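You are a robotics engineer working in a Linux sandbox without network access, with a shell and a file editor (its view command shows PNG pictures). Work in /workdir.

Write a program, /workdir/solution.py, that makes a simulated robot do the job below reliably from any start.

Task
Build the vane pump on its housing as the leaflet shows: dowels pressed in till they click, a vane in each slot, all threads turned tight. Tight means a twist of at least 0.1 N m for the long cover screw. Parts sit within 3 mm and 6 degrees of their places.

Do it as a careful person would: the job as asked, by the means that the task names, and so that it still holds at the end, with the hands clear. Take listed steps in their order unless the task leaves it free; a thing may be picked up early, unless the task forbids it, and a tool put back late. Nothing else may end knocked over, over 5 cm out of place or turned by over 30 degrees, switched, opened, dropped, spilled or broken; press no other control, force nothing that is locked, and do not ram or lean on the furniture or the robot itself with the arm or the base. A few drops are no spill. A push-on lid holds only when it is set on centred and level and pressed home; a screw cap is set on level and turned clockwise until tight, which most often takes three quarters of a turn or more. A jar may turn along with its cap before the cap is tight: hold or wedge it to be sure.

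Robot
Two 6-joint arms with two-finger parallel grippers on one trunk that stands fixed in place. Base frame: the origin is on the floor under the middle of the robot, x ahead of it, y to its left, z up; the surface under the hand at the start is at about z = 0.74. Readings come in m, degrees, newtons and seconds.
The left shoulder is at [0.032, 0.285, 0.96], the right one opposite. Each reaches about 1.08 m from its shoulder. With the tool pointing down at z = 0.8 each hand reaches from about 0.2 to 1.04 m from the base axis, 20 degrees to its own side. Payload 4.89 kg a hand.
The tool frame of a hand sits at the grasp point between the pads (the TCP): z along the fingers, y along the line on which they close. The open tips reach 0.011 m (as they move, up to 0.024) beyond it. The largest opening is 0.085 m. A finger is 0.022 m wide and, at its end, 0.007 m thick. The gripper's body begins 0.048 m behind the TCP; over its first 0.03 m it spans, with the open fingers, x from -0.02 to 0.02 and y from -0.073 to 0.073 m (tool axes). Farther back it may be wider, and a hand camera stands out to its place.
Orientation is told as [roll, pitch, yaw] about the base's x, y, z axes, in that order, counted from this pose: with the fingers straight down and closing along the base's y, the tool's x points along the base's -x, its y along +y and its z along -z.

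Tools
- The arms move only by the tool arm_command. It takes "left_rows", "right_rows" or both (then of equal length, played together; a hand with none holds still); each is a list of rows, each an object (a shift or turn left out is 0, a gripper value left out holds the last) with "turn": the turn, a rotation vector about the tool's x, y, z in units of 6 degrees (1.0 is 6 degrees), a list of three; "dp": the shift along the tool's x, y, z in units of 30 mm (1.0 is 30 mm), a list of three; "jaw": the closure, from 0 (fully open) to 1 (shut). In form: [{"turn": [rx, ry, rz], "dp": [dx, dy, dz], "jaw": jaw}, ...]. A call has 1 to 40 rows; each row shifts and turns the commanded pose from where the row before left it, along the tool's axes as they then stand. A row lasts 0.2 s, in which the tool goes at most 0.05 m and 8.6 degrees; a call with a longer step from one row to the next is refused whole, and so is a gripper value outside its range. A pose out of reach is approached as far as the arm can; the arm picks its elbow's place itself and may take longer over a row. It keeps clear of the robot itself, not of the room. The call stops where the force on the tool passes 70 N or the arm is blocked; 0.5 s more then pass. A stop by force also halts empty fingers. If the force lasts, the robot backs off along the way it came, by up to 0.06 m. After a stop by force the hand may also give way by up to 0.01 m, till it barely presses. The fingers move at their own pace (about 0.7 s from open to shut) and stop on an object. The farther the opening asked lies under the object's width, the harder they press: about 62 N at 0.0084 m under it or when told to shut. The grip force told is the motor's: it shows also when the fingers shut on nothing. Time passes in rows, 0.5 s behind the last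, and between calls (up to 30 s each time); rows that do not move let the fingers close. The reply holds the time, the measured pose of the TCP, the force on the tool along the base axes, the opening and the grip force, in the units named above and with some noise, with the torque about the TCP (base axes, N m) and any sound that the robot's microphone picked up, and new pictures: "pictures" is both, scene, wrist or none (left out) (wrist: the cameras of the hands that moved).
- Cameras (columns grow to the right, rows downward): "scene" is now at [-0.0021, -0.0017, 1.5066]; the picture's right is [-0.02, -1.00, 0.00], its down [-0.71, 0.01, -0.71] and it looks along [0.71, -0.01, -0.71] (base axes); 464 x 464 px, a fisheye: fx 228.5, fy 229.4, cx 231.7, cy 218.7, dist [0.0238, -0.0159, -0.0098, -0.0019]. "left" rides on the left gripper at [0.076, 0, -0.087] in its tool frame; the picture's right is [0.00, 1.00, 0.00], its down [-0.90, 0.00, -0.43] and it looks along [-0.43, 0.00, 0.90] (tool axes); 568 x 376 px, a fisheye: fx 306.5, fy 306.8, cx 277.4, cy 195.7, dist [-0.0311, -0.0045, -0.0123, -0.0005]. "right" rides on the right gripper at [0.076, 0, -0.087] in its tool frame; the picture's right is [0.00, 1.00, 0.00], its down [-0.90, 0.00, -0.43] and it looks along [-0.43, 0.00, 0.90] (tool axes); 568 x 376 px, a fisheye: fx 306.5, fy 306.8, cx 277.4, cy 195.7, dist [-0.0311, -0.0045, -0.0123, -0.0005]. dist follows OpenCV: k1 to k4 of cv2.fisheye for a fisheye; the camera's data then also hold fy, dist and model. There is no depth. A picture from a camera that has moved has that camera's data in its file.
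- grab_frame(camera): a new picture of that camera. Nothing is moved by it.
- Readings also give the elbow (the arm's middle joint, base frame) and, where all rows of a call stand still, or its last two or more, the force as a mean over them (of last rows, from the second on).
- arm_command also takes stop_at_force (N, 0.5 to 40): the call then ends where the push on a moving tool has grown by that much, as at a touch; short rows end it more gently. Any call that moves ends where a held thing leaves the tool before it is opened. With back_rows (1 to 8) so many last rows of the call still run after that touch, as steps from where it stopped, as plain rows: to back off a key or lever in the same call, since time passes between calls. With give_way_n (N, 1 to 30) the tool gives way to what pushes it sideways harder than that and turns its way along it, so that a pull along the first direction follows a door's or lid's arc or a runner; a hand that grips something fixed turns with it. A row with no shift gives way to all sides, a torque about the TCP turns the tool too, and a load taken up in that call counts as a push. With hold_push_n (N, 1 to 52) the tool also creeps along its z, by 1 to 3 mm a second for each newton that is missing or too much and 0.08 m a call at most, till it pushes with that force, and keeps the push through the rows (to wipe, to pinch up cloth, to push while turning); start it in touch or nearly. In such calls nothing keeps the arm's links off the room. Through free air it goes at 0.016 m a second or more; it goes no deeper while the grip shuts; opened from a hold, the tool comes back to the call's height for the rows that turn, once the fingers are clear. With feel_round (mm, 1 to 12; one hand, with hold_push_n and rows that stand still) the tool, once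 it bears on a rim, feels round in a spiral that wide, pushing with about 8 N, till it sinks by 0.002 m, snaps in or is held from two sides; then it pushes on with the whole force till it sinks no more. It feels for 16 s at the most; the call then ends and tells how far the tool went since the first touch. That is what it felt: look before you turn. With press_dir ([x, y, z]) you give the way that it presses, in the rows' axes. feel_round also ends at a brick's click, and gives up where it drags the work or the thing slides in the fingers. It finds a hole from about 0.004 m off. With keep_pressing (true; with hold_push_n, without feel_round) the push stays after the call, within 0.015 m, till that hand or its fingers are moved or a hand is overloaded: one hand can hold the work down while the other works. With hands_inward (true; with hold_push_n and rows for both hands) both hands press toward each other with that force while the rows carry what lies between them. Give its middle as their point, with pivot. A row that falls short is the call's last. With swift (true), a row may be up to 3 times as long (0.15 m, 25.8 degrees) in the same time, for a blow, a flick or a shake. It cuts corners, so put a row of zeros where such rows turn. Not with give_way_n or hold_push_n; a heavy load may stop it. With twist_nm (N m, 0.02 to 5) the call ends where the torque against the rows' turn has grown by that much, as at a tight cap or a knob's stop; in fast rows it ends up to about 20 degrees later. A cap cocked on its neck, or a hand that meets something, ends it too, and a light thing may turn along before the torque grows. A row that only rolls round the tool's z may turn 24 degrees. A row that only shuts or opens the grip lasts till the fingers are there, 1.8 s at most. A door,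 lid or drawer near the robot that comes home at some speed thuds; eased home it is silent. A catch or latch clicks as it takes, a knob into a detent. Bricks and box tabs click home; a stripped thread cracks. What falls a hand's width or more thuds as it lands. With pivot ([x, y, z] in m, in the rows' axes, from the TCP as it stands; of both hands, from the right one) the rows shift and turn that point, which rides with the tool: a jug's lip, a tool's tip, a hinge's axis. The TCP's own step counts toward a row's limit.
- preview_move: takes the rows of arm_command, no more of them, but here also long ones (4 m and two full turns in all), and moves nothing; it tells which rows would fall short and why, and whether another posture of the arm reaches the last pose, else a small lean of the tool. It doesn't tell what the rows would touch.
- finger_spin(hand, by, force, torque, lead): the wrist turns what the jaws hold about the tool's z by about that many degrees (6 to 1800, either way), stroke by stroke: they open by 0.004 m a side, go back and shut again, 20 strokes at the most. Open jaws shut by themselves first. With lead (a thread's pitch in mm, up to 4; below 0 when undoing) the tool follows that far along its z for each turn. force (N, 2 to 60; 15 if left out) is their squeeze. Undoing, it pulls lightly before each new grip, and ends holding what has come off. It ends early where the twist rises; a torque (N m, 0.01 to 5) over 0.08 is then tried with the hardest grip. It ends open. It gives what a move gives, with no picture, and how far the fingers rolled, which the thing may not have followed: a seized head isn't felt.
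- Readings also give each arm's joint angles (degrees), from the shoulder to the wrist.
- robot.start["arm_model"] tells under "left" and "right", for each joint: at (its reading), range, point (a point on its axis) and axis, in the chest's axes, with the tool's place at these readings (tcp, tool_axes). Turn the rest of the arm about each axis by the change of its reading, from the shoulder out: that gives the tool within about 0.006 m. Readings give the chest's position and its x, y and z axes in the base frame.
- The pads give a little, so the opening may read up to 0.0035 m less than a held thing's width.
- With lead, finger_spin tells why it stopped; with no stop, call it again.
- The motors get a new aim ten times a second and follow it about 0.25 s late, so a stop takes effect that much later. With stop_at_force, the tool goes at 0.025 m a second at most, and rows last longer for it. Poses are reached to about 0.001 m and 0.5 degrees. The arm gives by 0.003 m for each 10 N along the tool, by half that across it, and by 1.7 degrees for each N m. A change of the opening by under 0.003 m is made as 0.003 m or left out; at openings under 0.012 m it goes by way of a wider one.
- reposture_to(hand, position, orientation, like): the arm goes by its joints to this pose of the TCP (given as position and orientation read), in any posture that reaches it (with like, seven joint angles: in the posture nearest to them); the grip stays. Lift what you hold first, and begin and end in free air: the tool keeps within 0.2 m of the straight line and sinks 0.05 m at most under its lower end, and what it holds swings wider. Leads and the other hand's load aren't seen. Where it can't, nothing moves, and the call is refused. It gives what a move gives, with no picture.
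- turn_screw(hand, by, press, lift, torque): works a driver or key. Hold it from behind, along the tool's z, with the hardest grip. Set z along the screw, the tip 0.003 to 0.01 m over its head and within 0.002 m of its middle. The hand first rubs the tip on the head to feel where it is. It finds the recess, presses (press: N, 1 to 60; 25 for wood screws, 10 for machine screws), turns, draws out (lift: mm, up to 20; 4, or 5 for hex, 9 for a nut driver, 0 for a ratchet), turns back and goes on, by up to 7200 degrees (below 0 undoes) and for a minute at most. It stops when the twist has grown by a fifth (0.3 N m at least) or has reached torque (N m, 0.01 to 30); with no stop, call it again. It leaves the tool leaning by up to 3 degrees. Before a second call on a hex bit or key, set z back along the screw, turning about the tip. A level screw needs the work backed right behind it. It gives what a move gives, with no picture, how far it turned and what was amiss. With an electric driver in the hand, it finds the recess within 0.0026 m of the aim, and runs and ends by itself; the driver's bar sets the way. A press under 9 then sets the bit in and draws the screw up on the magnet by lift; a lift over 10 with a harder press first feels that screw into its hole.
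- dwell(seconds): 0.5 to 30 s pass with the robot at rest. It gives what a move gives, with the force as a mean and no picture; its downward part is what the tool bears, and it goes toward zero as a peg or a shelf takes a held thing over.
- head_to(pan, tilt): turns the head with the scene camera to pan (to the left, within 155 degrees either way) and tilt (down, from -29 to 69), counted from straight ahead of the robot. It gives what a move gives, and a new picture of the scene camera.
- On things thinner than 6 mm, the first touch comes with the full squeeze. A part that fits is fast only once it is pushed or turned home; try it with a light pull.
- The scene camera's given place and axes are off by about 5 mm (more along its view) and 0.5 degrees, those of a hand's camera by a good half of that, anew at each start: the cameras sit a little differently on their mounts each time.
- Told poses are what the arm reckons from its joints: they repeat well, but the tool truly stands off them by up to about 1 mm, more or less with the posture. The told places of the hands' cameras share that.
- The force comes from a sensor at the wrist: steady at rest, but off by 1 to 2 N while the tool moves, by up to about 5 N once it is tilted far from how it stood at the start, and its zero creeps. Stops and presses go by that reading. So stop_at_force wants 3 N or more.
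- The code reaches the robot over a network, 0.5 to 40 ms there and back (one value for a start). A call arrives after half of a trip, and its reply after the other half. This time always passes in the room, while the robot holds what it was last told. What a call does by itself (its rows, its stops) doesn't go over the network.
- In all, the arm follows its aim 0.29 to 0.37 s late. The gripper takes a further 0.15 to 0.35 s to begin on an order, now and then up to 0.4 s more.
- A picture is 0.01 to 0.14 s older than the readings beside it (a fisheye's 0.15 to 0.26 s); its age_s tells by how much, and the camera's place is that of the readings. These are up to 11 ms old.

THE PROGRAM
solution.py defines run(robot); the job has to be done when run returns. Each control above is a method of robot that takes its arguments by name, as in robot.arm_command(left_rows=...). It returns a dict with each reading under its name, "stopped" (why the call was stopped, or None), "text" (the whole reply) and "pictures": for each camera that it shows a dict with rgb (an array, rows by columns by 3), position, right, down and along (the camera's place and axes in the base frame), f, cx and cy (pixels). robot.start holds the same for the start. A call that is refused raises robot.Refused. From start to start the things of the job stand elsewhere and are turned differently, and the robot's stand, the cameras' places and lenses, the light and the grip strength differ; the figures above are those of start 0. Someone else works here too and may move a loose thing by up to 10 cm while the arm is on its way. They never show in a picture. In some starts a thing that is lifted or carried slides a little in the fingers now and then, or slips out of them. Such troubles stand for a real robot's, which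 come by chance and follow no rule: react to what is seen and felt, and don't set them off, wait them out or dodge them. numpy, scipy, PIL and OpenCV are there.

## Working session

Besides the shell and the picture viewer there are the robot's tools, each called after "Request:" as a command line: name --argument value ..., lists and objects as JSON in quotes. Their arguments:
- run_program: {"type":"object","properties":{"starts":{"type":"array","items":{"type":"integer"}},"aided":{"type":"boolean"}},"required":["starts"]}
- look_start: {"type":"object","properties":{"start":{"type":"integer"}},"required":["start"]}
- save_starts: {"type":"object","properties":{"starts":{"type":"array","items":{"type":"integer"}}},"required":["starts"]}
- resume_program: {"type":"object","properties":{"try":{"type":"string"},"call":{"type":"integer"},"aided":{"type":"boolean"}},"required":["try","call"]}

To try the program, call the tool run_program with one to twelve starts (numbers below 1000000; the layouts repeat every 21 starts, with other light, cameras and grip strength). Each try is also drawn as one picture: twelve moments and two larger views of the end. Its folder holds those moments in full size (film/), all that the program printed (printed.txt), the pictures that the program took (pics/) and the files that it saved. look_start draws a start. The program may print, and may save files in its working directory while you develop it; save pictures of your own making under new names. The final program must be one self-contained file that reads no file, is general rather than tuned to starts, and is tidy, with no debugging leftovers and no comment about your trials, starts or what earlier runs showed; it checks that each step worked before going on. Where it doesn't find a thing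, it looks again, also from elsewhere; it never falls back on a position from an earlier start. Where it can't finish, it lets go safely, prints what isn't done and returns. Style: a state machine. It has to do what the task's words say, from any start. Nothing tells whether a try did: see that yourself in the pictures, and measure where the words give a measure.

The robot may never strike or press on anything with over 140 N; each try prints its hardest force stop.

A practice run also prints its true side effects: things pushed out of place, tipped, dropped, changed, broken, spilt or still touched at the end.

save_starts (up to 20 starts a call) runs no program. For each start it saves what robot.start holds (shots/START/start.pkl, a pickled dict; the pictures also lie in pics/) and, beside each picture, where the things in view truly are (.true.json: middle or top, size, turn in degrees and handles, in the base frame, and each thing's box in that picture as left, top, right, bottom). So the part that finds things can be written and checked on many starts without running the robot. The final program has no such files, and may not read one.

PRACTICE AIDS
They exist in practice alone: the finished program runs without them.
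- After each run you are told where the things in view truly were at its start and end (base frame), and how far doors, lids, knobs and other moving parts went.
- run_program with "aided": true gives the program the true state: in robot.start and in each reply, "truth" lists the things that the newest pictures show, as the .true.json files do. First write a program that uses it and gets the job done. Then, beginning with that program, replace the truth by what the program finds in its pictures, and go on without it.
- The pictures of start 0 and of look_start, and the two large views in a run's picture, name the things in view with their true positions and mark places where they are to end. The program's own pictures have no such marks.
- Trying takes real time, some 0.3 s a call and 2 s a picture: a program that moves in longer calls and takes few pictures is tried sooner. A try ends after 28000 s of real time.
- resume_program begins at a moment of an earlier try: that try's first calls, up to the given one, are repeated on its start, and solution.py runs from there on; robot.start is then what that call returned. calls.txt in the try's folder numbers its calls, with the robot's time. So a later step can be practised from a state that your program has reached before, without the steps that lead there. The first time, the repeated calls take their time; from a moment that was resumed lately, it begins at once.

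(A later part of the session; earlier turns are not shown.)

```bash
cd /workdir; cat src/e_bench.py src/f_finding.py
```

```text
# --------------------------------------------------------------------------------------------------- the bench

BENCH_X, BENCH_Y = (590.0, 1190.0), (-640.0, 640.0)  # where things are searched for
TALLEST = TABLE + 280.0  # anything unknown on the bench is taken to be this high
LOOSE = (HOUSING, SEAL, PLATE, RING, ROTOR, COVER)
RACKS = (DOWEL_RACK, VANE_RACK, SCREW_RACK)
STOCK = {  # what each rack holds, and where
    DOWEL_RACK: (DOWEL, [pose(x, 0, 13) for x in (-46, -12)]),
    VANE_RACK: (VANE, [pose(x, y, 4, 90) for y in (20, -20) for x in (40, 0, -40)]),
    SCREW_RACK: (SCREW, [pose(x, 0, 4) for x in (20, -20)]),
    STAND: (DRIVER, [pose(0, 0, 6)]),
}


@dataclass(eq=False)
class Thing:
    shape: Shape
    pose: np.ndarray
    host: "Thing" = None  # the rack or the housing that it belongs in now, if any
    seat: np.ndarray = None  # its pose in the host's frame
    grip: np.ndarray = None  # the tool's pose in its frame, while it is held
    fast: bool = False  # pressed home or turned tight
    strayed: bool = False  # it is not known where or how it lies
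    misses: int = 0  # how often in a row it was not where it was thought to be

    @property
    def stands(self):
        return self.grip is None and not self.strayed and (self.host is None or self.host.stands)

    def boxes(self):
        return [box.at(self.pose) for box in self.shape.solids]

    def stray(self):
        self.grip, self.host, self.strayed, self.misses = None, None, True, 0

    def missed(self, how):
        """The setback for not meeting the thing where it was thought to be. The second time it counts as strayed."""
        self.misses += 1
        if (self.misses > 1 or self.shape.tilt) and self.shape not in (HOUSING, *STOCK):
            self.stray()
        return Setback(f"the {self.shape.name} {how}")

    def take_as(self, shape):
        """Describes the held thing by another of its lies."""
        change = self.shape.lie @ inverse(shape.lie)
        self.shape, self.pose, self.grip = shape, self.pose @ change, inverse(change) @ self.grip


class Bench:
    """What is known to stand on the bench, and how far a hand keeps off it."""
    CELL = 5.0

    def __init__(self):
        self.things = []
        self.grid = plan_grid((450.0, 1350.0), (-800.0, 800.0), TABLE, self.CELL)
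        self.room = np.full(self.grid.shape[:2], 1000.0)  # the distance to the nearest unknown thing
        self.top = np.ones(self.grid.shape[:2])  # the distance to the nearest place that is not bench top

    def all(self, shape):
        return [thing for thing in self.things if thing.shape is shape]

    def one(self, shape):
        return next(iter(self.all(shape)), None)

    def riders(self, thing):
        return [other for other in self.things if other.host is thing and other.grip is None]

    def vacancies(self, shape):
        """The rack that holds that kind of thing, if any, and its free seats."""
        for rack in self.things:
            kind, seats = STOCK.get(rack.shape, (None, []))
            if kind is shape:
                return rack, [seat for seat in seats if all(apart(seat, rider.seat) > 5 for rider in self.riders(rack))]
        return None, []

    def shift(self, thing, m):
        """Notes a standing thing's new pose; what stands in it goes along."""
        thing.pose, thing.strayed = m, False
        for rider in self.riders(thing):
            rider.pose = m @ rider.seat

    def boxes(self, ignore=()):
        return [box for thing in self.things if thing.stands and thing not in ignore for box in thing.boxes()]

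    def chart(self, groups):
        """Marks as taken whatever is neither the top's own colour nor a known thing."""
        known = [box.grown(9) for box in self.boxes()]
        bare, other, hidden = (np.zeros(self.grid.shape[:2], bool) for _ in range(3))
        for views in groups:
            colour = top_colour(views)
            for view in views:
                image, seen = view.plan(self.grid)
                behind = np.any([box.hides(view.frame[:3, 3], self.grid) for box in known], 0)
                bare |= seen & ~behind & is_top(image, colour)
                other |= seen & ~behind & ~is_top(image, colour)
                hidden |= seen & behind
        top = (bare | hidden & ~other).astype(np.uint8)
        top = cv2.morphologyEx(cv2.morphologyEx(top, cv2.MORPH_OPEN, np.ones((3, 3))), cv2.MORPH_CLOSE, np.ones((4, 4)))
        _, labels, stats, _ = cv2.connectedComponentsWithStats(top)
        top = (labels == 1 + stats[1:, cv2.CC_STAT_AREA].argmax()).astype(np.uint8)
        between_sides = (np.cumsum(top, 1) > 0) & (np.cumsum(top[:, ::-1], 1)[:, ::-1] > 0)
        far = self.grid[..., 0] > 1000
        taken = (top == 0) & (np.cumsum(top, 0) > 12) & (between_sides | far)
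        taken = cv2.morphologyEx(taken.astype(np.uint8), cv2.MORPH_OPEN, np.ones((4, 4)))
        self.room = self.CELL * cv2.distanceTransform(1 - taken, cv2.DIST_L2, 5)
        self.top = self.CELL * cv2.distanceTransform(top, cv2.DIST_L2, 5)

    def cells(self, points):
        index = np.round((points[..., :2] - self.grid[0, 0, :2]) / self.CELL).astype(int)
        return tuple(np.clip(index[..., i], 0, self.room.shape[i] - 1) for i in (0, 1))

    def spots(self, shape, candidates, ignore=()):
        """Those of the poses in which the shape would stand free on the top, each with the room round it."""
        boxes = self.boxes([*ignore, *(rider for thing in ignore for rider in self.riders(thing))])
        room = np.min([self.top] + [box.distance(self.grid + (0, 0, box.frame[2, 3] - TABLE)) for box in boxes], 0)
        points = np.unique(np.vstack([box.lattice(12.0) for box in shape.solids]).round() * (1, 1, 0), axis=0)
        spots = [(float(room[self.cells(carry(m, points))].min()), m) for m in candidates]
        return [spot for spot in spots if spot[0] > 8]

    def clearance(self, balls, ignore=(), floor=TABLE):
        centres, radii = balls[:, :3], balls[:, 3]
        unknown = np.hypot(self.room[self.cells(centres)], np.maximum(centres[:, 2] - TALLEST, 0))
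        gaps = [unknown - 5, centres[:, 2] - floor + 1.2] + [box.distance(centres) for box in self.boxes(ignore)]
        return float((np.min(gaps, 0) - radii).min())

    def allows(self, arm, way, opening, ignore=(), margin=0.0, load=(), floor=TABLE):
        """Whether the arm can take all these poses without touching anything; `load` are more balls on the tool."""
        hand = np.vstack([hand_balls(opening), *load])
        balls = []
        for tool in way:
            posture = arm.posture(tool)
            if not posture.possible:
                return False
            balls += [posture.balls, np.c_[carry(tool, hand[:, :3]), hand[:, 3]]]
        return not balls or self.clearance(np.vstack(balls), ignore, floor) > margin + 10 * (not arm.calibrated)

    def route(self, arm, goal, opening):
        """The stops of a clear way to the pose, or None."""
        start, load = arm.aim, []
        if arm.held:
            points = np.vstack([box.at(inverse(arm.held.grip)).lattice(12.0) for box in arm.held.shape.solids])
            load = [np.c_[points, np.zeros(len(points))]]

        def over(m, height, draw_in):
            toward = np.array([60.0, 420.0 * arm.side, m[2, 3]]) - m[:3, 3]
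            return shifted(m, draw_in * toward / size(toward) + (0, 0, max(height - m[2, 3], 0)))

        routes = [[goal]] + [[over(start, height, a), over(goal, height, b), goal]
                             for a, b in ((0, 0), (0, 60), (60, 0), (60, 60), (150, 150))
                             for height in (TABLE + 130, TABLE + 190, TABLE + 270, TABLE + 340)]
        for stops in routes:
            way = [m for a, b in zip([start] + stops, stops) for m in arm.between(a, b, 12.0, 6.0)]
            inner = [m for m in way if min(size(m[:3, 3] - end[:3, 3]) for end in (start, goal)) > 30]
            middle = [m for m in way if min(apart(m, end) for end in (start, goal)) > 90]
            if (self.allows(arm, way, opening, margin=-1.0, load=load)
                    and self.allows(arm, inner, opening, margin=10.0, load=load)
                    and self.allows(arm, middle, opening, load=load, floor=TABLE + 58)):
                return [b for a, b in zip([start] + stops, stops) if b is goal or size(step_between(a, b)) > 1]
        return None


# ------------------------------------------------------------------------------------------------ finding things

def hues(colours):
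    """The shares of red and of blue, counted from grey."""
    return colours[..., ::2] / (colours.sum(-1, keepdims=True) + 1) - 1 / 3


def top_colour(views):
    """The colour of the bench top, which fills most of the middle of the work area."""
    grid = plan_grid((680.0, 1000.0), (-400.0, 400.0), TABLE, 5.0)
    return np.median(np.vstack([image[seen] for image, seen in (view.plan(grid) for view in views)]), 0)


def is_top(colours, top):
    alike = np.linalg.norm(hues(colours) - hues(top), axis=-1) < 0.7 * size(hues(top)) + 0.01
    return alike & (colours.sum(-1) > 0.5 * top.sum())


def stands_alone(views, shape, m, top):
    """Near 1 if the bench top shows all round the shape's footprint and nowhere under it."""
    foot = shape.solids[0]
    (a, b), turns = foot.half[:2], np.linspace(0, 2 * np.pi, 40, endpoint=False)
    rim = np.stack([np.cos(turns), np.sin(turns)], 1)
    rim /= ((rim ** 6).sum(1) ** (1 / 6))[:, None]
    shares = []
    for half, z in (((0.75 * a, 0.75 * b), foot.frame[2, 3] + foot.half[2]), ((a + 16, b + 16), 0.0)):
        points = carry(m, np.c_[rim * half, np.full(len(rim), z)])
        seen = np.array([view.sees(points, [box.at(m) for box in shape.solids] if z == 0 else ()) for view in views])
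        bare = np.array([is_top(view.colours(view.pixels(points)), top) for view in views]) & seen
        shares.append((bare.any(0) if z == 0 else bare.sum(0) > seen.sum(0) / 2).sum() / max(seen.any(0).sum(), 1))
    return (1 - 0.5 * shares[0]) * shares[1]


def find_stand(views):
    """The stand is found by the driver in it, the one thing over the bench that is far bluer than the top."""
    blue = max(2 * hues(top_colour(views))[1], 0.11)
    votes = 0.0
    for height in (160, 185, 210):
        grid = plan_grid(BENCH_X, BENCH_Y, TABLE + height, 4.0)
        for image, seen in (view.plan(grid) for view in views):
            votes = votes + seen * np.where((hues(image)[..., 1] > blue) & (image.mean(-1) > 45), 1.0, -1.0)
    votes = cv2.blur(votes, (11, 11))
    x, y, _ = grid[np.unravel_index(votes.argmax(), votes.shape)]
    stands = search(views, STAND, (x - 15, x + 15), (y - 15, y + 15), count=1) if votes.max() > 1.2 else []
    trace(f"   driver votes {votes.max():.1f} at {x:.0f} {y:.0f} {[round(s[0], 2) for s in stands]}")  # dev
    return {STAND: pose(*m[:3, 3], wrapped(yaw_of(m), 180)) for _, m in stands}


def recognise(groups, shapes, xs=BENCH_X, ys=BENCH_Y):
    """Gives each shape the likeliest place, no two the same. `groups` holds the views, a list for each camera."""
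    sites, best = [], {}
    for views in groups:
        top = top_colour(views)
        eyes = [view.frame[1, 3] for view in views]
        near = max(ys[0], min(eyes) - 200), min(ys[1], max(eyes) + 200)
        for row, shape in enumerate(shapes):
            for score, guess in search(views, shape, xs, near, count=5):
                score *= 0.3 + 0.7 * stands_alone(views, shape, guess, top)
                site = next((i for i, other in enumerate(sites) if apart(other, guess) < 30), len(sites))
                if site == len(sites):
                    sites.append(guess)
                if score > best.get((row, site), (0.0,))[0]:
                    best[row, site] = score, guess, views
    scores = np.zeros((len(shapes), len(sites) + len(shapes)))
    for at, (score, _, _) in best.items():
        scores[at] = score
    found = {}
    for at in zip(*linear_sum_assignment(scores, maximize=True)):
        trace(f"   {shapes[at[0]].name}: {scores[at]:.2f} of {np.round(np.sort(scores[at[0]])[::-1][:3], 2)}")  # dev
        if scores[at] > 0.25:
            shape, (_, guess, views) = shapes[at[0]], best[at]
            m = fit(views, shape, guess, play=(5, 5, 3, 0.05, 0.05, 5), reaches=(2, 1.5)).pose
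            found[shape] = pose(*m[:2, 3], TABLE, yaw_of(m))
    return found


def with_socket_ahead(views, rack):
    """The dowel rack's pose, turned so that its wide, dark socket lies on the +x side."""
    def brightness(m):
        point = carry(m, [(32, 0, 23)])
        return np.mean([view.colours(view.pixels(point)) for view in views if view.sees(point)[0]] or [0])

    return min(turned_alike(DOWEL_RACK, rack), key=brightness)


def likely_lies(views, kind, xs, ys, bench):
    """How a stray thing may rest in that area, on the bench or on another thing: (match, shape), the best first."""
    boxes = bench.boxes()
    views = [view.screened([box.grown(np.array([2.0, 2.0, -0.5])) for box in boxes]) for view in views]
    grounds = [block(np.ptp(xs), np.ptp(ys), 0.0, TABLE, np.mean(xs), np.mean(ys))]
    grounds += [box for box in boxes if box.half[:2].min() > 12]
    found = []
    for ground, shape in itertools.product(grounds, lies_of(kind)):
        corners = ground.lattice(1e4)
        low, high = np.maximum(corners.min(0)[:2], (xs[0], ys[0])), np.minimum(corners.max(0)[:2], (xs[1], ys[1]))
        if (high - low).min() < 3:
            continue

        def possible(points):
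            free = np.all([box.distance(points + (0, 0, 1.5)) > 1 for box in boxes], 0)
            return free & (ground.distance(points) < 1) & (bench.top[bench.cells(points)] > 10)

        span = (high - low).max()
        cell = max(span / 700, min(shape.radius / 18, 1.5), 0.7)
        for score, guess in search(views, shape, *zip(low, high), corners[:, 2].max(), cell, 2 + span // 150, possible):
            for turn in (0, 180) if shape.period == 360 else (0,):
                match = fit(views, shape, guess @ pose(yaw=turn), (3, 3, 0.3, 0.05, 0.05, 6), (3, 2, 1.5))
                match.score = score  # dev
                found.append((match, shape))
    return sorted((entry for entry in found if entry[0].seen > 0.4), key=lambda entry: -entry[0].support)
```

```bash
cd /workdir; cat src/g_handling.py
```

```text
# ------------------------------------------------------------------------------------------------ handling parts

@dataclass
class Hold:
    """How a kind of thing is taken between the pads."""
    width: float
    floor: float  # the fingertips' height over its underside
    ceiling: float  # where the gripped stretch ends
    squeeze: float = 10.0  # how far under its width the jaws are sent
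    spare: float = 14.0  # how much wider they come to it
    round: bool = False
    offset: float = 0.0  # of the fingers' middle from its own, across the closing line
    steepest: float = 60.0  # it is built in only from grips that lean less than this

    def grips(self, steepest=90.0):
        """The tool's poses in the thing's frame that take it, each with how much it leans."""
        yaws = range(0, 360, 20) if self.round else (0, 180)
        pitches = [0] + [sign * pitch for pitch in range(6, 44, 4) for sign in (-1, 1)]
        for yaw, pitch, roll in itertools.product(yaws, pitches, (0,) if self.round else (0, -4, 4)):
            sine, cosine = np.sin(np.radians(abs(pitch))), np.cos(np.radians(pitch))
            from_corner = min(11 * cosine, (self.ceiling - self.floor) * cosine / (2.5 * sine + 1e-9))
            ahead = -np.sign(pitch) * (11 * cosine - from_corner)
            height = self.floor + 11 * sine + self.width / 2 * np.sin(np.radians(abs(roll)))
            tips = pose(self.offset) @ pose(yaw=yaw) @ pose(ahead, 0, height, 0, pitch, roll) @ DOWN
            if abs(pitch) + 5 * abs(roll) < steepest:
                yield backed(tips, tip_reach(self.width)), abs(pitch) + 5 * abs(roll)


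@dataclass
class SlantHold:
    """How a toppled thing is taken so that it can be set down in another lie."""
    width: float
    stretches: tuple  # along its axis: the point that the pads cover, and the limits that the fingers keep within
    rolls: tuple = (0, -8, 8)  # about its axis
    floor: float = 0.0
    squeeze: float = 10.0
    spare: float = 14.0

    def grips(self, shape, then):
        """The tool's poses in the thing's frame whose fingertips stay off the ground in both lies, each with its cost."""
        tip, side = tip_reach(self.width), self.width / 2 + 7
        corners = np.array(list(itertools.product((-11, 11), (-side, side), (tip, tip - 38))))
        to_upright = inverse(shape.lie)
        to_then = then.lie @ to_upright
        for (height, lowest, highest), roll, pitch, flip in itertools.product(
                self.stretches, self.rolls, range(-68, 69, 4), (0, 180)):
            orientation = pose(pitch=shape.tilt) @ pose(yaw=roll, pitch=pitch - shape.tilt) @ pose(yaw=flip) @ DOWN
            lean = np.degrees(np.arccos(min(-orientation[2, 2], -(to_then @ orientation)[2, 2])))
            for margin, end in itertools.product(np.arange(6, 0.9, -0.5) if lean < 69 else (), (0, -1, 1)):
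                tool = aimed(orientation, carry(shape.lie, (0, 0, height)), (end * (11 - margin), 0, tip - margin))
                here, there, along = (carry(m @ tool, corners)[:, 2] for m in (np.eye(4), to_then, to_upright))
                if min(here.min(), there.min()) > 0.7 and lowest < along.min() and along.max() < highest:
                    yield tool, lean + abs(roll) - 2 * margin
                    break


ANYWHERE = -np.inf, np.inf
BY_SHAFT = SlantHold(12.0, ((46.0, 40.2, np.inf), (7.0, -np.inf, 17.5)), rolls=(0, -18, 18, -36, 36))
HOLDS = {
    HOUSING: Hold(58.0, 20.0, 34.0, spare=24.0),
    SEAL: Hold(24.0, 2.5, 8.0, round=True, steepest=12.0),
    DOWEL: Hold(8.0, 15.0, 45.0, round=True),
    PLATE: Hold(57.6, 1.8, 8.0, steepest=20.0),
    RING: Hold(57.6, 4.0, 20.0, steepest=20.0),
    ROTOR: Hold(12.0, 40.2, 50.0, round=True),
    VANE: Hold(5.0, 13.0, 20.0, spare=11.0, offset=3.0),
    COVER: Hold(57.6, 1.8, 10.0, steepest=20.0),
    SCREW: Hold(10.5, 42.0, 49.0, round=True),
    DRIVER: Hold(42.0, 180.0, 220.0, squeeze=20.0, spare=22.0, steepest=1.0),
    ROTOR_TIPPED: BY_SHAFT,
    ROTOR_ON_RIM: BY_SHAFT,
    ROTOR_OVER: BY_SHAFT,
    SEAL_ON_RIM: SlantHold(24.0, ((4.0, *ANYWHERE),)),
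    SEAL_OVER: SlantHold(24.0, ((4.0, *ANYWHERE),), rolls=(0,)),
    DOWEL_LYING: SlantHold(8.0, ((39.0, *ANYWHERE), (30.0, *ANYWHERE), (15.0, *ANYWHERE))),
    SCREW_LYING: SlantHold(10.5, ((47.0, *ANYWHERE),)),
    VANE_FLAT: SlantHold(12.0, ((17.0, *ANYWHERE), (10.0, *ANYWHERE)), rolls=(0,)),
    VANE_ON_EDGE: SlantHold(5.0, ((15.0, *ANYWHERE),), rolls=(0,)),
}
CLOSE_LOOKS = ((35, 0, 100), (60, 0, 150), (20, 0, 130), (0, 0, 100), (-20, 0, 130))  # a target, in the tool's frame


def aimed(orientation, target, spot):
    """The tool's pose of that orientation which has the target at `spot` in its own frame."""
    m = orientation.copy()
    m[:3, 3] = np.asarray(target) - m[:3, :3] @ spot
    return m


def spiral(attempt, radius):
    """Nothing at the first attempt, then shifts to all sides."""
    return radius * min(attempt, 1) * np.array([np.cos(2.4 * attempt), np.sin(2.4 * attempt), 0.0])


class Workplace:
    """Both arms at the bench: they look at things, take them and put them down."""

    def __init__(self, robot):
        self.robot = robot
        self.arms = [Arm(robot, "left"), Arm(robot, "right")]
        self.bench = Bench()

    def handiest(self, m):
        """The arm that has to stretch least to get over the pose."""
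        return min(self.arms, key=lambda arm: arm.stretch_to(m))

    def park(self, arm):
        rest = pose(550.0, 450.0 * arm.side, TABLE + 340) @ DOWN
        if size(step_between(arm.aim, rest)) > 5:
            straight_up = raised(arm.aim, max(rest[2, 3] - arm.aim[2, 3], 0))
            arm.move(*(self.bench.route(arm, rest, arm.opening) or [straight_up, rest]))

    def travel(self, arm, goal, opening=None):
        """Takes the tool to the pose on a clear way, with the other arm out of the way."""
        for other in self.arms:
            if other is not arm:
                self.park(other)
        stops = self.bench.route(arm, goal, max(arm.opening, opening or 0))
        if stops is None:
            raise Setback(f"the {arm.hand} arm has no clear way")
        arm.move(*stops, opening=opening)

    def look(self, arm):
        view = arm.look()
        if arm.held:
            arm.held.pose = arm.at @ inverse(arm.held.grip)
        return view

    def in_the_way(self, arm, *ignore):
        """The boxes that may hide something from this arm's camera."""
        held = arm.held.boxes() if arm.held and arm.held not in ignore else []
        return [box.grown(1.5) for box in held] + [box.grown(-0.4) for box in self.bench.boxes(ignore)]

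    def vantage(self, arm, target, orientation, spots=CLOSE_LOOKS):
        """The poses that the arm can get to and look at the target from."""
        for spot in spots:
            m = aimed(orientation, target, spot)
            if self.bench.route(arm, m, arm.opening if arm.held else FULL_OPENING):
                yield m

    def views_round(self, m, spots):
        """Pictures of the place from three sides."""
        arm = self.handiest(m)
        heading = arm.posture(pose(*m[:3, 3]) @ DOWN).heading
        views = []
        for turn in (-70, 0, 70):
            orientations = (pose(yaw=heading, pitch=pitch) @ pose(yaw=turn) @ DOWN for pitch in (0, -15, -30))
            tool = next((tool for orientation in orientations for tool in self.vantage(arm, m[:3, 3], orientation, spots)), None)
            if tool is not None:
                self.travel(arm, tool, FULL_OPENING)
                views.append(arm.look())
        return views

    def locate(self, arm, thing, view, within=0.0):
        """Measures a standing thing anew, searching `within` that far for it first."""
        guess = search_near([view], thing.shape, thing.pose, within) if within else thing.pose
        play = ON_TABLE if arm.calibrated else (30.0, 30.0, 5.0, 0.5, 0.5, 30.0)
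        match = fit([view], thing.shape, guess, play, (4, 3, 2, 1.5), self.in_the_way(arm, thing))
        trace(f"   locate {thing.shape.name} {show(match.pose)} moved {np.round(step_between(thing.pose, match.pose)[[0, 1, 5]], 2)} sup {match.support:.2f} seen {match.seen:.2f}")  # dev
        if match.support < (0.45 if thing.host else 0.5) or match.seen < 0.25:
            raise thing.missed("is not where it was")
        self.bench.shift(thing, pose(*match.pose[:2, 3], thing.pose[2, 3], yaw_of(match.pose)))

    def plan(self, thing, goals, grips):
        """The arm, grip and goal by which the thing gets to one of the goals, or None."""
        hold = HOLDS[thing.shape]
        options = []
        for arm, (grip, cost) in itertools.product(self.arms, grips):
            posture = arm.posture(thing.pose @ grip)
            if posture.possible:
                cost += 0.04 * abs(posture.twist) + 0.1 * max(posture.stretch - 740, 0)
                options.append((cost, len(options), arm, grip))
        for _, _, arm, grip in sorted(options):
            take = thing.pose @ grip
            way = [take, raised(take, 25), raised(take, self.lift_of(thing)), backed(take, 70)]
            if self.bench.allows(arm, way, hold.width + hold.spare, [thing]):
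                goal = self.best_goal(arm, thing, grip, goals, spare=1.5)
                if goal is not None:
                    return arm, grip, goal
        return None

    def best_goal(self, arm, thing, grip, goals, spare=0.0):
        """That one of the goals which the arm gets to with its wrist turned least, or None."""
        for goal in sorted(goals, key=lambda m: abs(arm.posture(m @ grip).twist)):
            way = [raised(goal @ grip, height) for height in (0, 30, 70)]
            if (all(arm.posture(m).stretch < LONGEST_STRETCH - 3 * spare for m in way)
                    and self.bench.allows(arm, way, HOLDS[thing.shape].width + 6, [thing], margin=spare - 2.5)):
                return goal
        return None

    @staticmethod
    def depth_of(thing):
        """How deep the thing stands in its rack."""
        return thing.host.shape.height - thing.seat[2, 3] if thing.host else 0.0

    def lift_of(self, thing):
        return max(self.depth_of(thing) + 20.0, 45.0)

    def take(self, arm, thing, grip):
        """Looks at the thing on the way down to it, grips it and lifts it clear."""
        hold = HOLDS[thing.shape]
        self.travel(arm, backed(thing.pose @ grip, 70), hold.width + hold.spare)
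        if not thing.shape.tilt:
            self.locate(arm, thing if thing.shape is DRIVER else thing.host or thing, self.look(arm), within=14.0)
            arm.move(raised(thing.pose @ grip, thing.shape.height - hold.floor + 8))
            self.locate(arm, thing, self.look(arm))
        self.grasp(arm, thing, grip)

    def grasp(self, arm, thing, grip):
        hold = HOLDS[thing.shape]
        gap = thing.shape.height - hold.floor + 8
        target = thing.pose @ grip
        arm.settle(raised(target, gap), within=0.6)
        if arm.feel(target[:3, 3] - arm.aim[:3, 3], force=6.0, stride=5.0) and arm.at[2, 3] > target[2, 3] + 1.5:
            arm.move(raised(arm.at, gap + 10))
            raise thing.missed("is in the fingers' way")
        off = step_between(target, arm.at) * (1, 0, 1, 0, 1, 0)  # the pads set the rest right
        arm.grip(hold.width - hold.squeeze)
        trace(f"   gripped {thing.shape.name} opening {arm.opening:.1f} {arm.reply[arm.hand + '_gripper_force']} N off {np.round(off, 2)} F {arm.force}")  # dev
        if not hold.width - min(hold.squeeze - 1, 4) < arm.opening < hold.width + 1.5:
            arm.grip(hold.width + hold.spare)
            arm.move(raised(arm.at, gap + 10))
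            raise thing.missed("is not between the fingers")
        thing.grip, thing.misses, arm.held = nudged(grip, off), 0, thing
        arm.move(raised(arm.aim, self.lift_of(thing)), stride=15.0)

    def check_grip(self, arm, view):
        """Notes it if the held thing has slid down between the pads."""
        thing = arm.held
        boxes = self.in_the_way(arm, thing)
        drops = np.arange(0, 14, 2.0)
        matches = [fit([view], thing.shape, raised(thing.pose, -drop), (0.3, 0.3, 1.0, 0.3, 0.3, 0.3), (2, 1.5), boxes)
                   for drop in drops]
        best = max(matches, key=lambda match: match.support)
        slide = thing.pose[2, 3] - best.pose[2, 3]
        trace(f"   in hand {thing.shape.name} {slide:.1f} {best.seen:.2f} of {np.round([m.support for m in matches], 2)}")  # dev
        if slide > 3.0 and best.support > max(matches[0].support + 0.25, 0.6) and best.seen > 0.2:
            trace("   ?? SLID")  # dev
            thing.pose, thing.grip = best.pose, inverse(best.pose) @ arm.at

    @staticmethod
    def over(arm, goal):
        """How far the held thing still is over the goal."""
        step = step_between(goal, arm.at @ inverse(arm.held.grip))
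        trace(f"   over {np.round(step, 2)} F {arm.force} open {arm.opening:.1f}")  # dev
        return step[2]

    def lower(self, arm, goal, entry, rest, force):
        """Feels the held thing in till it is `rest` over the goal, trying round about where it catches. `entry` is
        how high over the goal it first meets what it goes into."""
        for attempt in range(7):
            arm.settle(raised(shifted(goal, spiral(attempt, 0.8)), entry + 3) @ arm.held.grip)
            arm.feel((0, 0, rest - entry - 4.5), force=min(force, 6.0), stride=1.5)
            if self.over(arm, goal) > rest + 2.0:
                self.check_grip(arm, self.look(arm))
            left = self.over(arm, goal)
            if left > rest + 1.0:
                arm.press(force)
                left = self.over(arm, goal)
            if left < rest + 1.6:
                return
            arm.move(raised(arm.aim, entry + 3 - left), stride=5.0)
        arm.move(raised(arm.aim, 25), stride=10.0)
        raise Setback(f"the {arm.held.shape.name} does not go in")

    def release(self, arm, m, widen):
        """Lets go of the held thing, which then stands at that pose, and draws the fingers off it."""
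        thing, hold = arm.held, HOLDS[arm.held.shape]
        thing.grip, arm.held = None, None
        self.bench.shift(thing, m)
        arm.grip(arm.opening + widen)
        arm.move(raised(arm.aim, max(thing.shape.height - hold.floor + 15, 45)), stride=15.0)

    def set_down(self, arm, goal):
        """Stands the held thing on the bench."""
        thing = arm.held
        self.travel(arm, raised(goal, 25) @ thing.grip)
        arm.feel((0, 0, -30), force=5.0, stride=2.0)
        thing.host = None
        self.release(arm, goal, HOLDS[thing.shape].spare)

    def handy_spots(self, thing, shape, keep_free=None):
        """Free places on the bench in easy reach for the thing to rest as that shape, the best first."""
        candidates = [pose(x, y, TABLE, yaw) for x, y, yaw
                      in itertools.product(range(660, 880, 20), range(-420, 421, 20), range(0, 180, 30))
                      if keep_free is None or apart(pose(x, y), keep_free) > 110 + shape.radius]
        spots = self.bench.spots(shape, candidates, [thing])
        spots.sort(key=lambda spot: apart(spot[1], thing.pose) / 10 - min(spot[0], 40 if shape.radius > 30 else 70))
        handy = (m for _, m in spots if self.handiest(m).stretch_to(m) < LONGEST_STRETCH - 30)
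        return [alike for m in itertools.islice(handy, 12) for alike in (m, m @ pose(yaw=180))]

    def put_back(self, arm):
        """Puts the held thing back into its rack, or stands it on the bench."""
        thing = arm.held
        goals = turned_alike(thing.shape, thing.host.pose @ thing.seat) if thing.host else self.handy_spots(thing, thing.shape)
        goal = self.best_goal(arm, thing, thing.grip, goals)
        if goal is None:
            raise Setback(f"there is no place to put the {thing.shape.name}")
        if thing.host is None:
            return self.set_down(arm, goal)
        thing.seat = inverse(thing.host.pose) @ goal
        self.travel(arm, raised(goal, self.lift_of(thing)) @ thing.grip)
        view = self.look(arm)
        self.check_grip(arm, view)
        if view.frame[2, 2] < -0.7:  # the camera looks down on the rack
            self.locate(arm, thing.host, view)
        goal = thing.host.pose @ thing.seat
        self.lower(arm, goal, self.depth_of(thing), 0.0, 6.0)
        self.release(arm, goal, HOLDS[thing.shape].spare)

    def draw_near(self, thing, keep_free=None):
        """Brings a thing that is hard to grip where it lies, or in the way, to a better place."""
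        plan = self.plan(thing, self.handy_spots(thing, thing.shape, keep_free), HOLDS[thing.shape].grips())
        if plan is None:
            return self.drag(thing)
        arm, grip, goal = plan
        self.take(arm, thing, grip)
        self.set_down(arm, goal)

    def drag(self, thing):
        """Sets a corner of the shut fingertips into the middle of a thing that no grip reaches, and pulls it in."""
        arm = self.handiest(thing.pose)
        ways = [shifted(thing.pose, (x, y, 0)) for x in range(-120, 1, 10) for y in range(-100, 101, 10)]
        free = {tuple(np.round(m[:2, 3] - thing.pose[:2, 3], -1)) for _, m in self.bench.spots(thing.shape, ways, [thing])}
        pulls = [np.array([x, y, 0.0]) for x, y in free
                 if all(tuple(np.round(np.array([x, y]) * share, -1)) in free for share in np.linspace(0.2, 1, 9))]
        pulls.sort(key=lambda pull: arm.stretch_to(shifted(thing.pose, pull)) + 0.3 * size(pull))
        corners = np.array([(x, y, tip_reach(0)) for x in (-11, 11) for y in (-7, 7)])
        heading = arm.posture(thing.pose @ DOWN).heading
        for pull, pitch, turn in itertools.product(pulls[:12], range(20, 52, 4), (45, -45, 0, 90, -90)):
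            orientation = pose(yaw=heading, pitch=-pitch) @ DOWN @ pose(yaw=turn)
            corner = corners[carry(orientation, corners)[:, 2].argmin()]
            hook = aimed(orientation, carry(thing.pose, (0, 0, thing.shape.height)), corner)
            way = [raised(hook, 50), raised(hook, -6)] + [shifted(raised(hook, -6), share * pull) for share in (0.5, 1)]
            if size(pull) > 15 and self.bench.allows(arm, way, 0.0, [thing]):
                break
        else:
            raise Setback(f"the {thing.shape.name} is out of reach")
        trace(f"   drag {arm.hand} by {pull} pitch {pitch} turn {turn}")  # dev
        hook = inverse(thing.pose) @ hook
        self.travel(arm, raised(thing.pose @ hook, 50), 0.0)
        self.locate(arm, thing, self.look(arm), within=14.0)
        arm.move(raised(thing.pose @ hook, 8))
        arm.feel((0, 0, -14), force=8.0, stride=1.5)
        arm.move(shifted(arm.aim, pull), stride=4.0)
        self.bench.shift(thing, shifted(thing.pose, pull))
        arm.move(raised(arm.aim, 56), stride=15.0)
        self.locate(arm, thing, self.look(arm), within=25.0)

    def touch(self, arm, point, above):
        """Sets the shut fingertips down over the point; tells how far over it they meet something."""
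        heading = arm.posture(pose(*point) @ DOWN).heading
        yaws = [yaw_of(arm.aim @ DOWN)] + [heading + turn for turn in (0, 45, -45, 90, -90)]
        hovers = [aimed(pose(yaw=yaw) @ DOWN, point, (0, 0, tip_reach(0) + above)) for yaw in yaws]
        hover = next((m for m in hovers if self.bench.allows(arm, [m, raised(m, 2 - above)], 0.0, margin=-0.5)), hovers[1])
        self.travel(arm, raised(hover, 10), 0.0)
        arm.settle(hover, within=0.6)
        arm.feel((0, 0, -above - 4), force=4.0, stride=1.2)
        return self.tips_over(arm, point)

    @staticmethod
    def tips_over(arm, point):
        trace(f"   tips over {np.round(carry(arm.at, (0, 0, tip_reach(0))) - point, 2)} {arm.force}")  # dev
        return arm.at[2, 3] - tip_reach(0) - point[2]

    def calibrate_on(self, arm, thing):
        """Finds how the hand's camera sits, from views all round a wide part, and the hand's height by touching it."""
        height = thing.shape.face[0, 2]
        heading = arm.posture(thing.pose @ DOWN).heading
        views = []
        arm.grip(FULL_OPENING)
        for turn, spot in ((0, (0, 0, 190)), (0, (-20, 0, 100)), (0, (45, 0, 130)), (-45, (0, -50, 170)),
                           (-90, (30, 25, 90)), (45, (0, 50, 170)), (90, (30, -25, 90)), (150, (20, 0, 110))):
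            for m in self.vantage(arm, carry(thing.pose, (0, 0, height)), pose(yaw=heading + turn) @ DOWN, [spot]):
                self.travel(arm, m)
                views.append(arm.look())
                if len(views) == 1:
                    self.locate(arm, thing, views[0], within=25.0)
        boxes = self.in_the_way(arm, thing)
        match = find_mount(views, thing.shape, thing.pose, boxes) if len(views) > 3 else None
        trace(f"   {arm.hand} on {thing.shape.name} first {np.round(arm.mount, 2)} support {match and match.support} views {len(views)}")  # dev
        if not match or match.support < 0.7:
            arm.mount[:] = 0
            raise Setback(f"the {arm.hand} camera's views of the {thing.shape.name} disagree")
        self.bench.shift(thing, pose(*match.pose[:2, 3], TABLE, yaw_of(match.pose)))
        arm.calibrated = True
        error = self.touch(arm, carry(thing.pose, (-34, 0, height)), 8.0)
        arm.move(raised(arm.aim, 30))
        if abs(error) > 3:
            arm.calibrated = False
            raise Setback(f"the {thing.shape.name} is not under the fingers")
        arm.correct_level(error)
        for view in views:
            view.told = raised(view.told, -error)
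        match = fit(views, thing.shape, thing.pose, (5, 5, 0.1, 0.2, 0.2, 5), (3, 2, 1.5), boxes, calibrate=True)
        trace(f"   {arm.hand} mount {np.round(arm.mount, 2)} level {error:.2f} {show(match.pose)} support {match.support:.2f}")  # dev
        trace("      " + " ".join(str(np.round(step_between(match.pose, _fit([view], thing.shape, match.pose, boxes=boxes).pose)[:2], 2)) for view in views))  # dev
```

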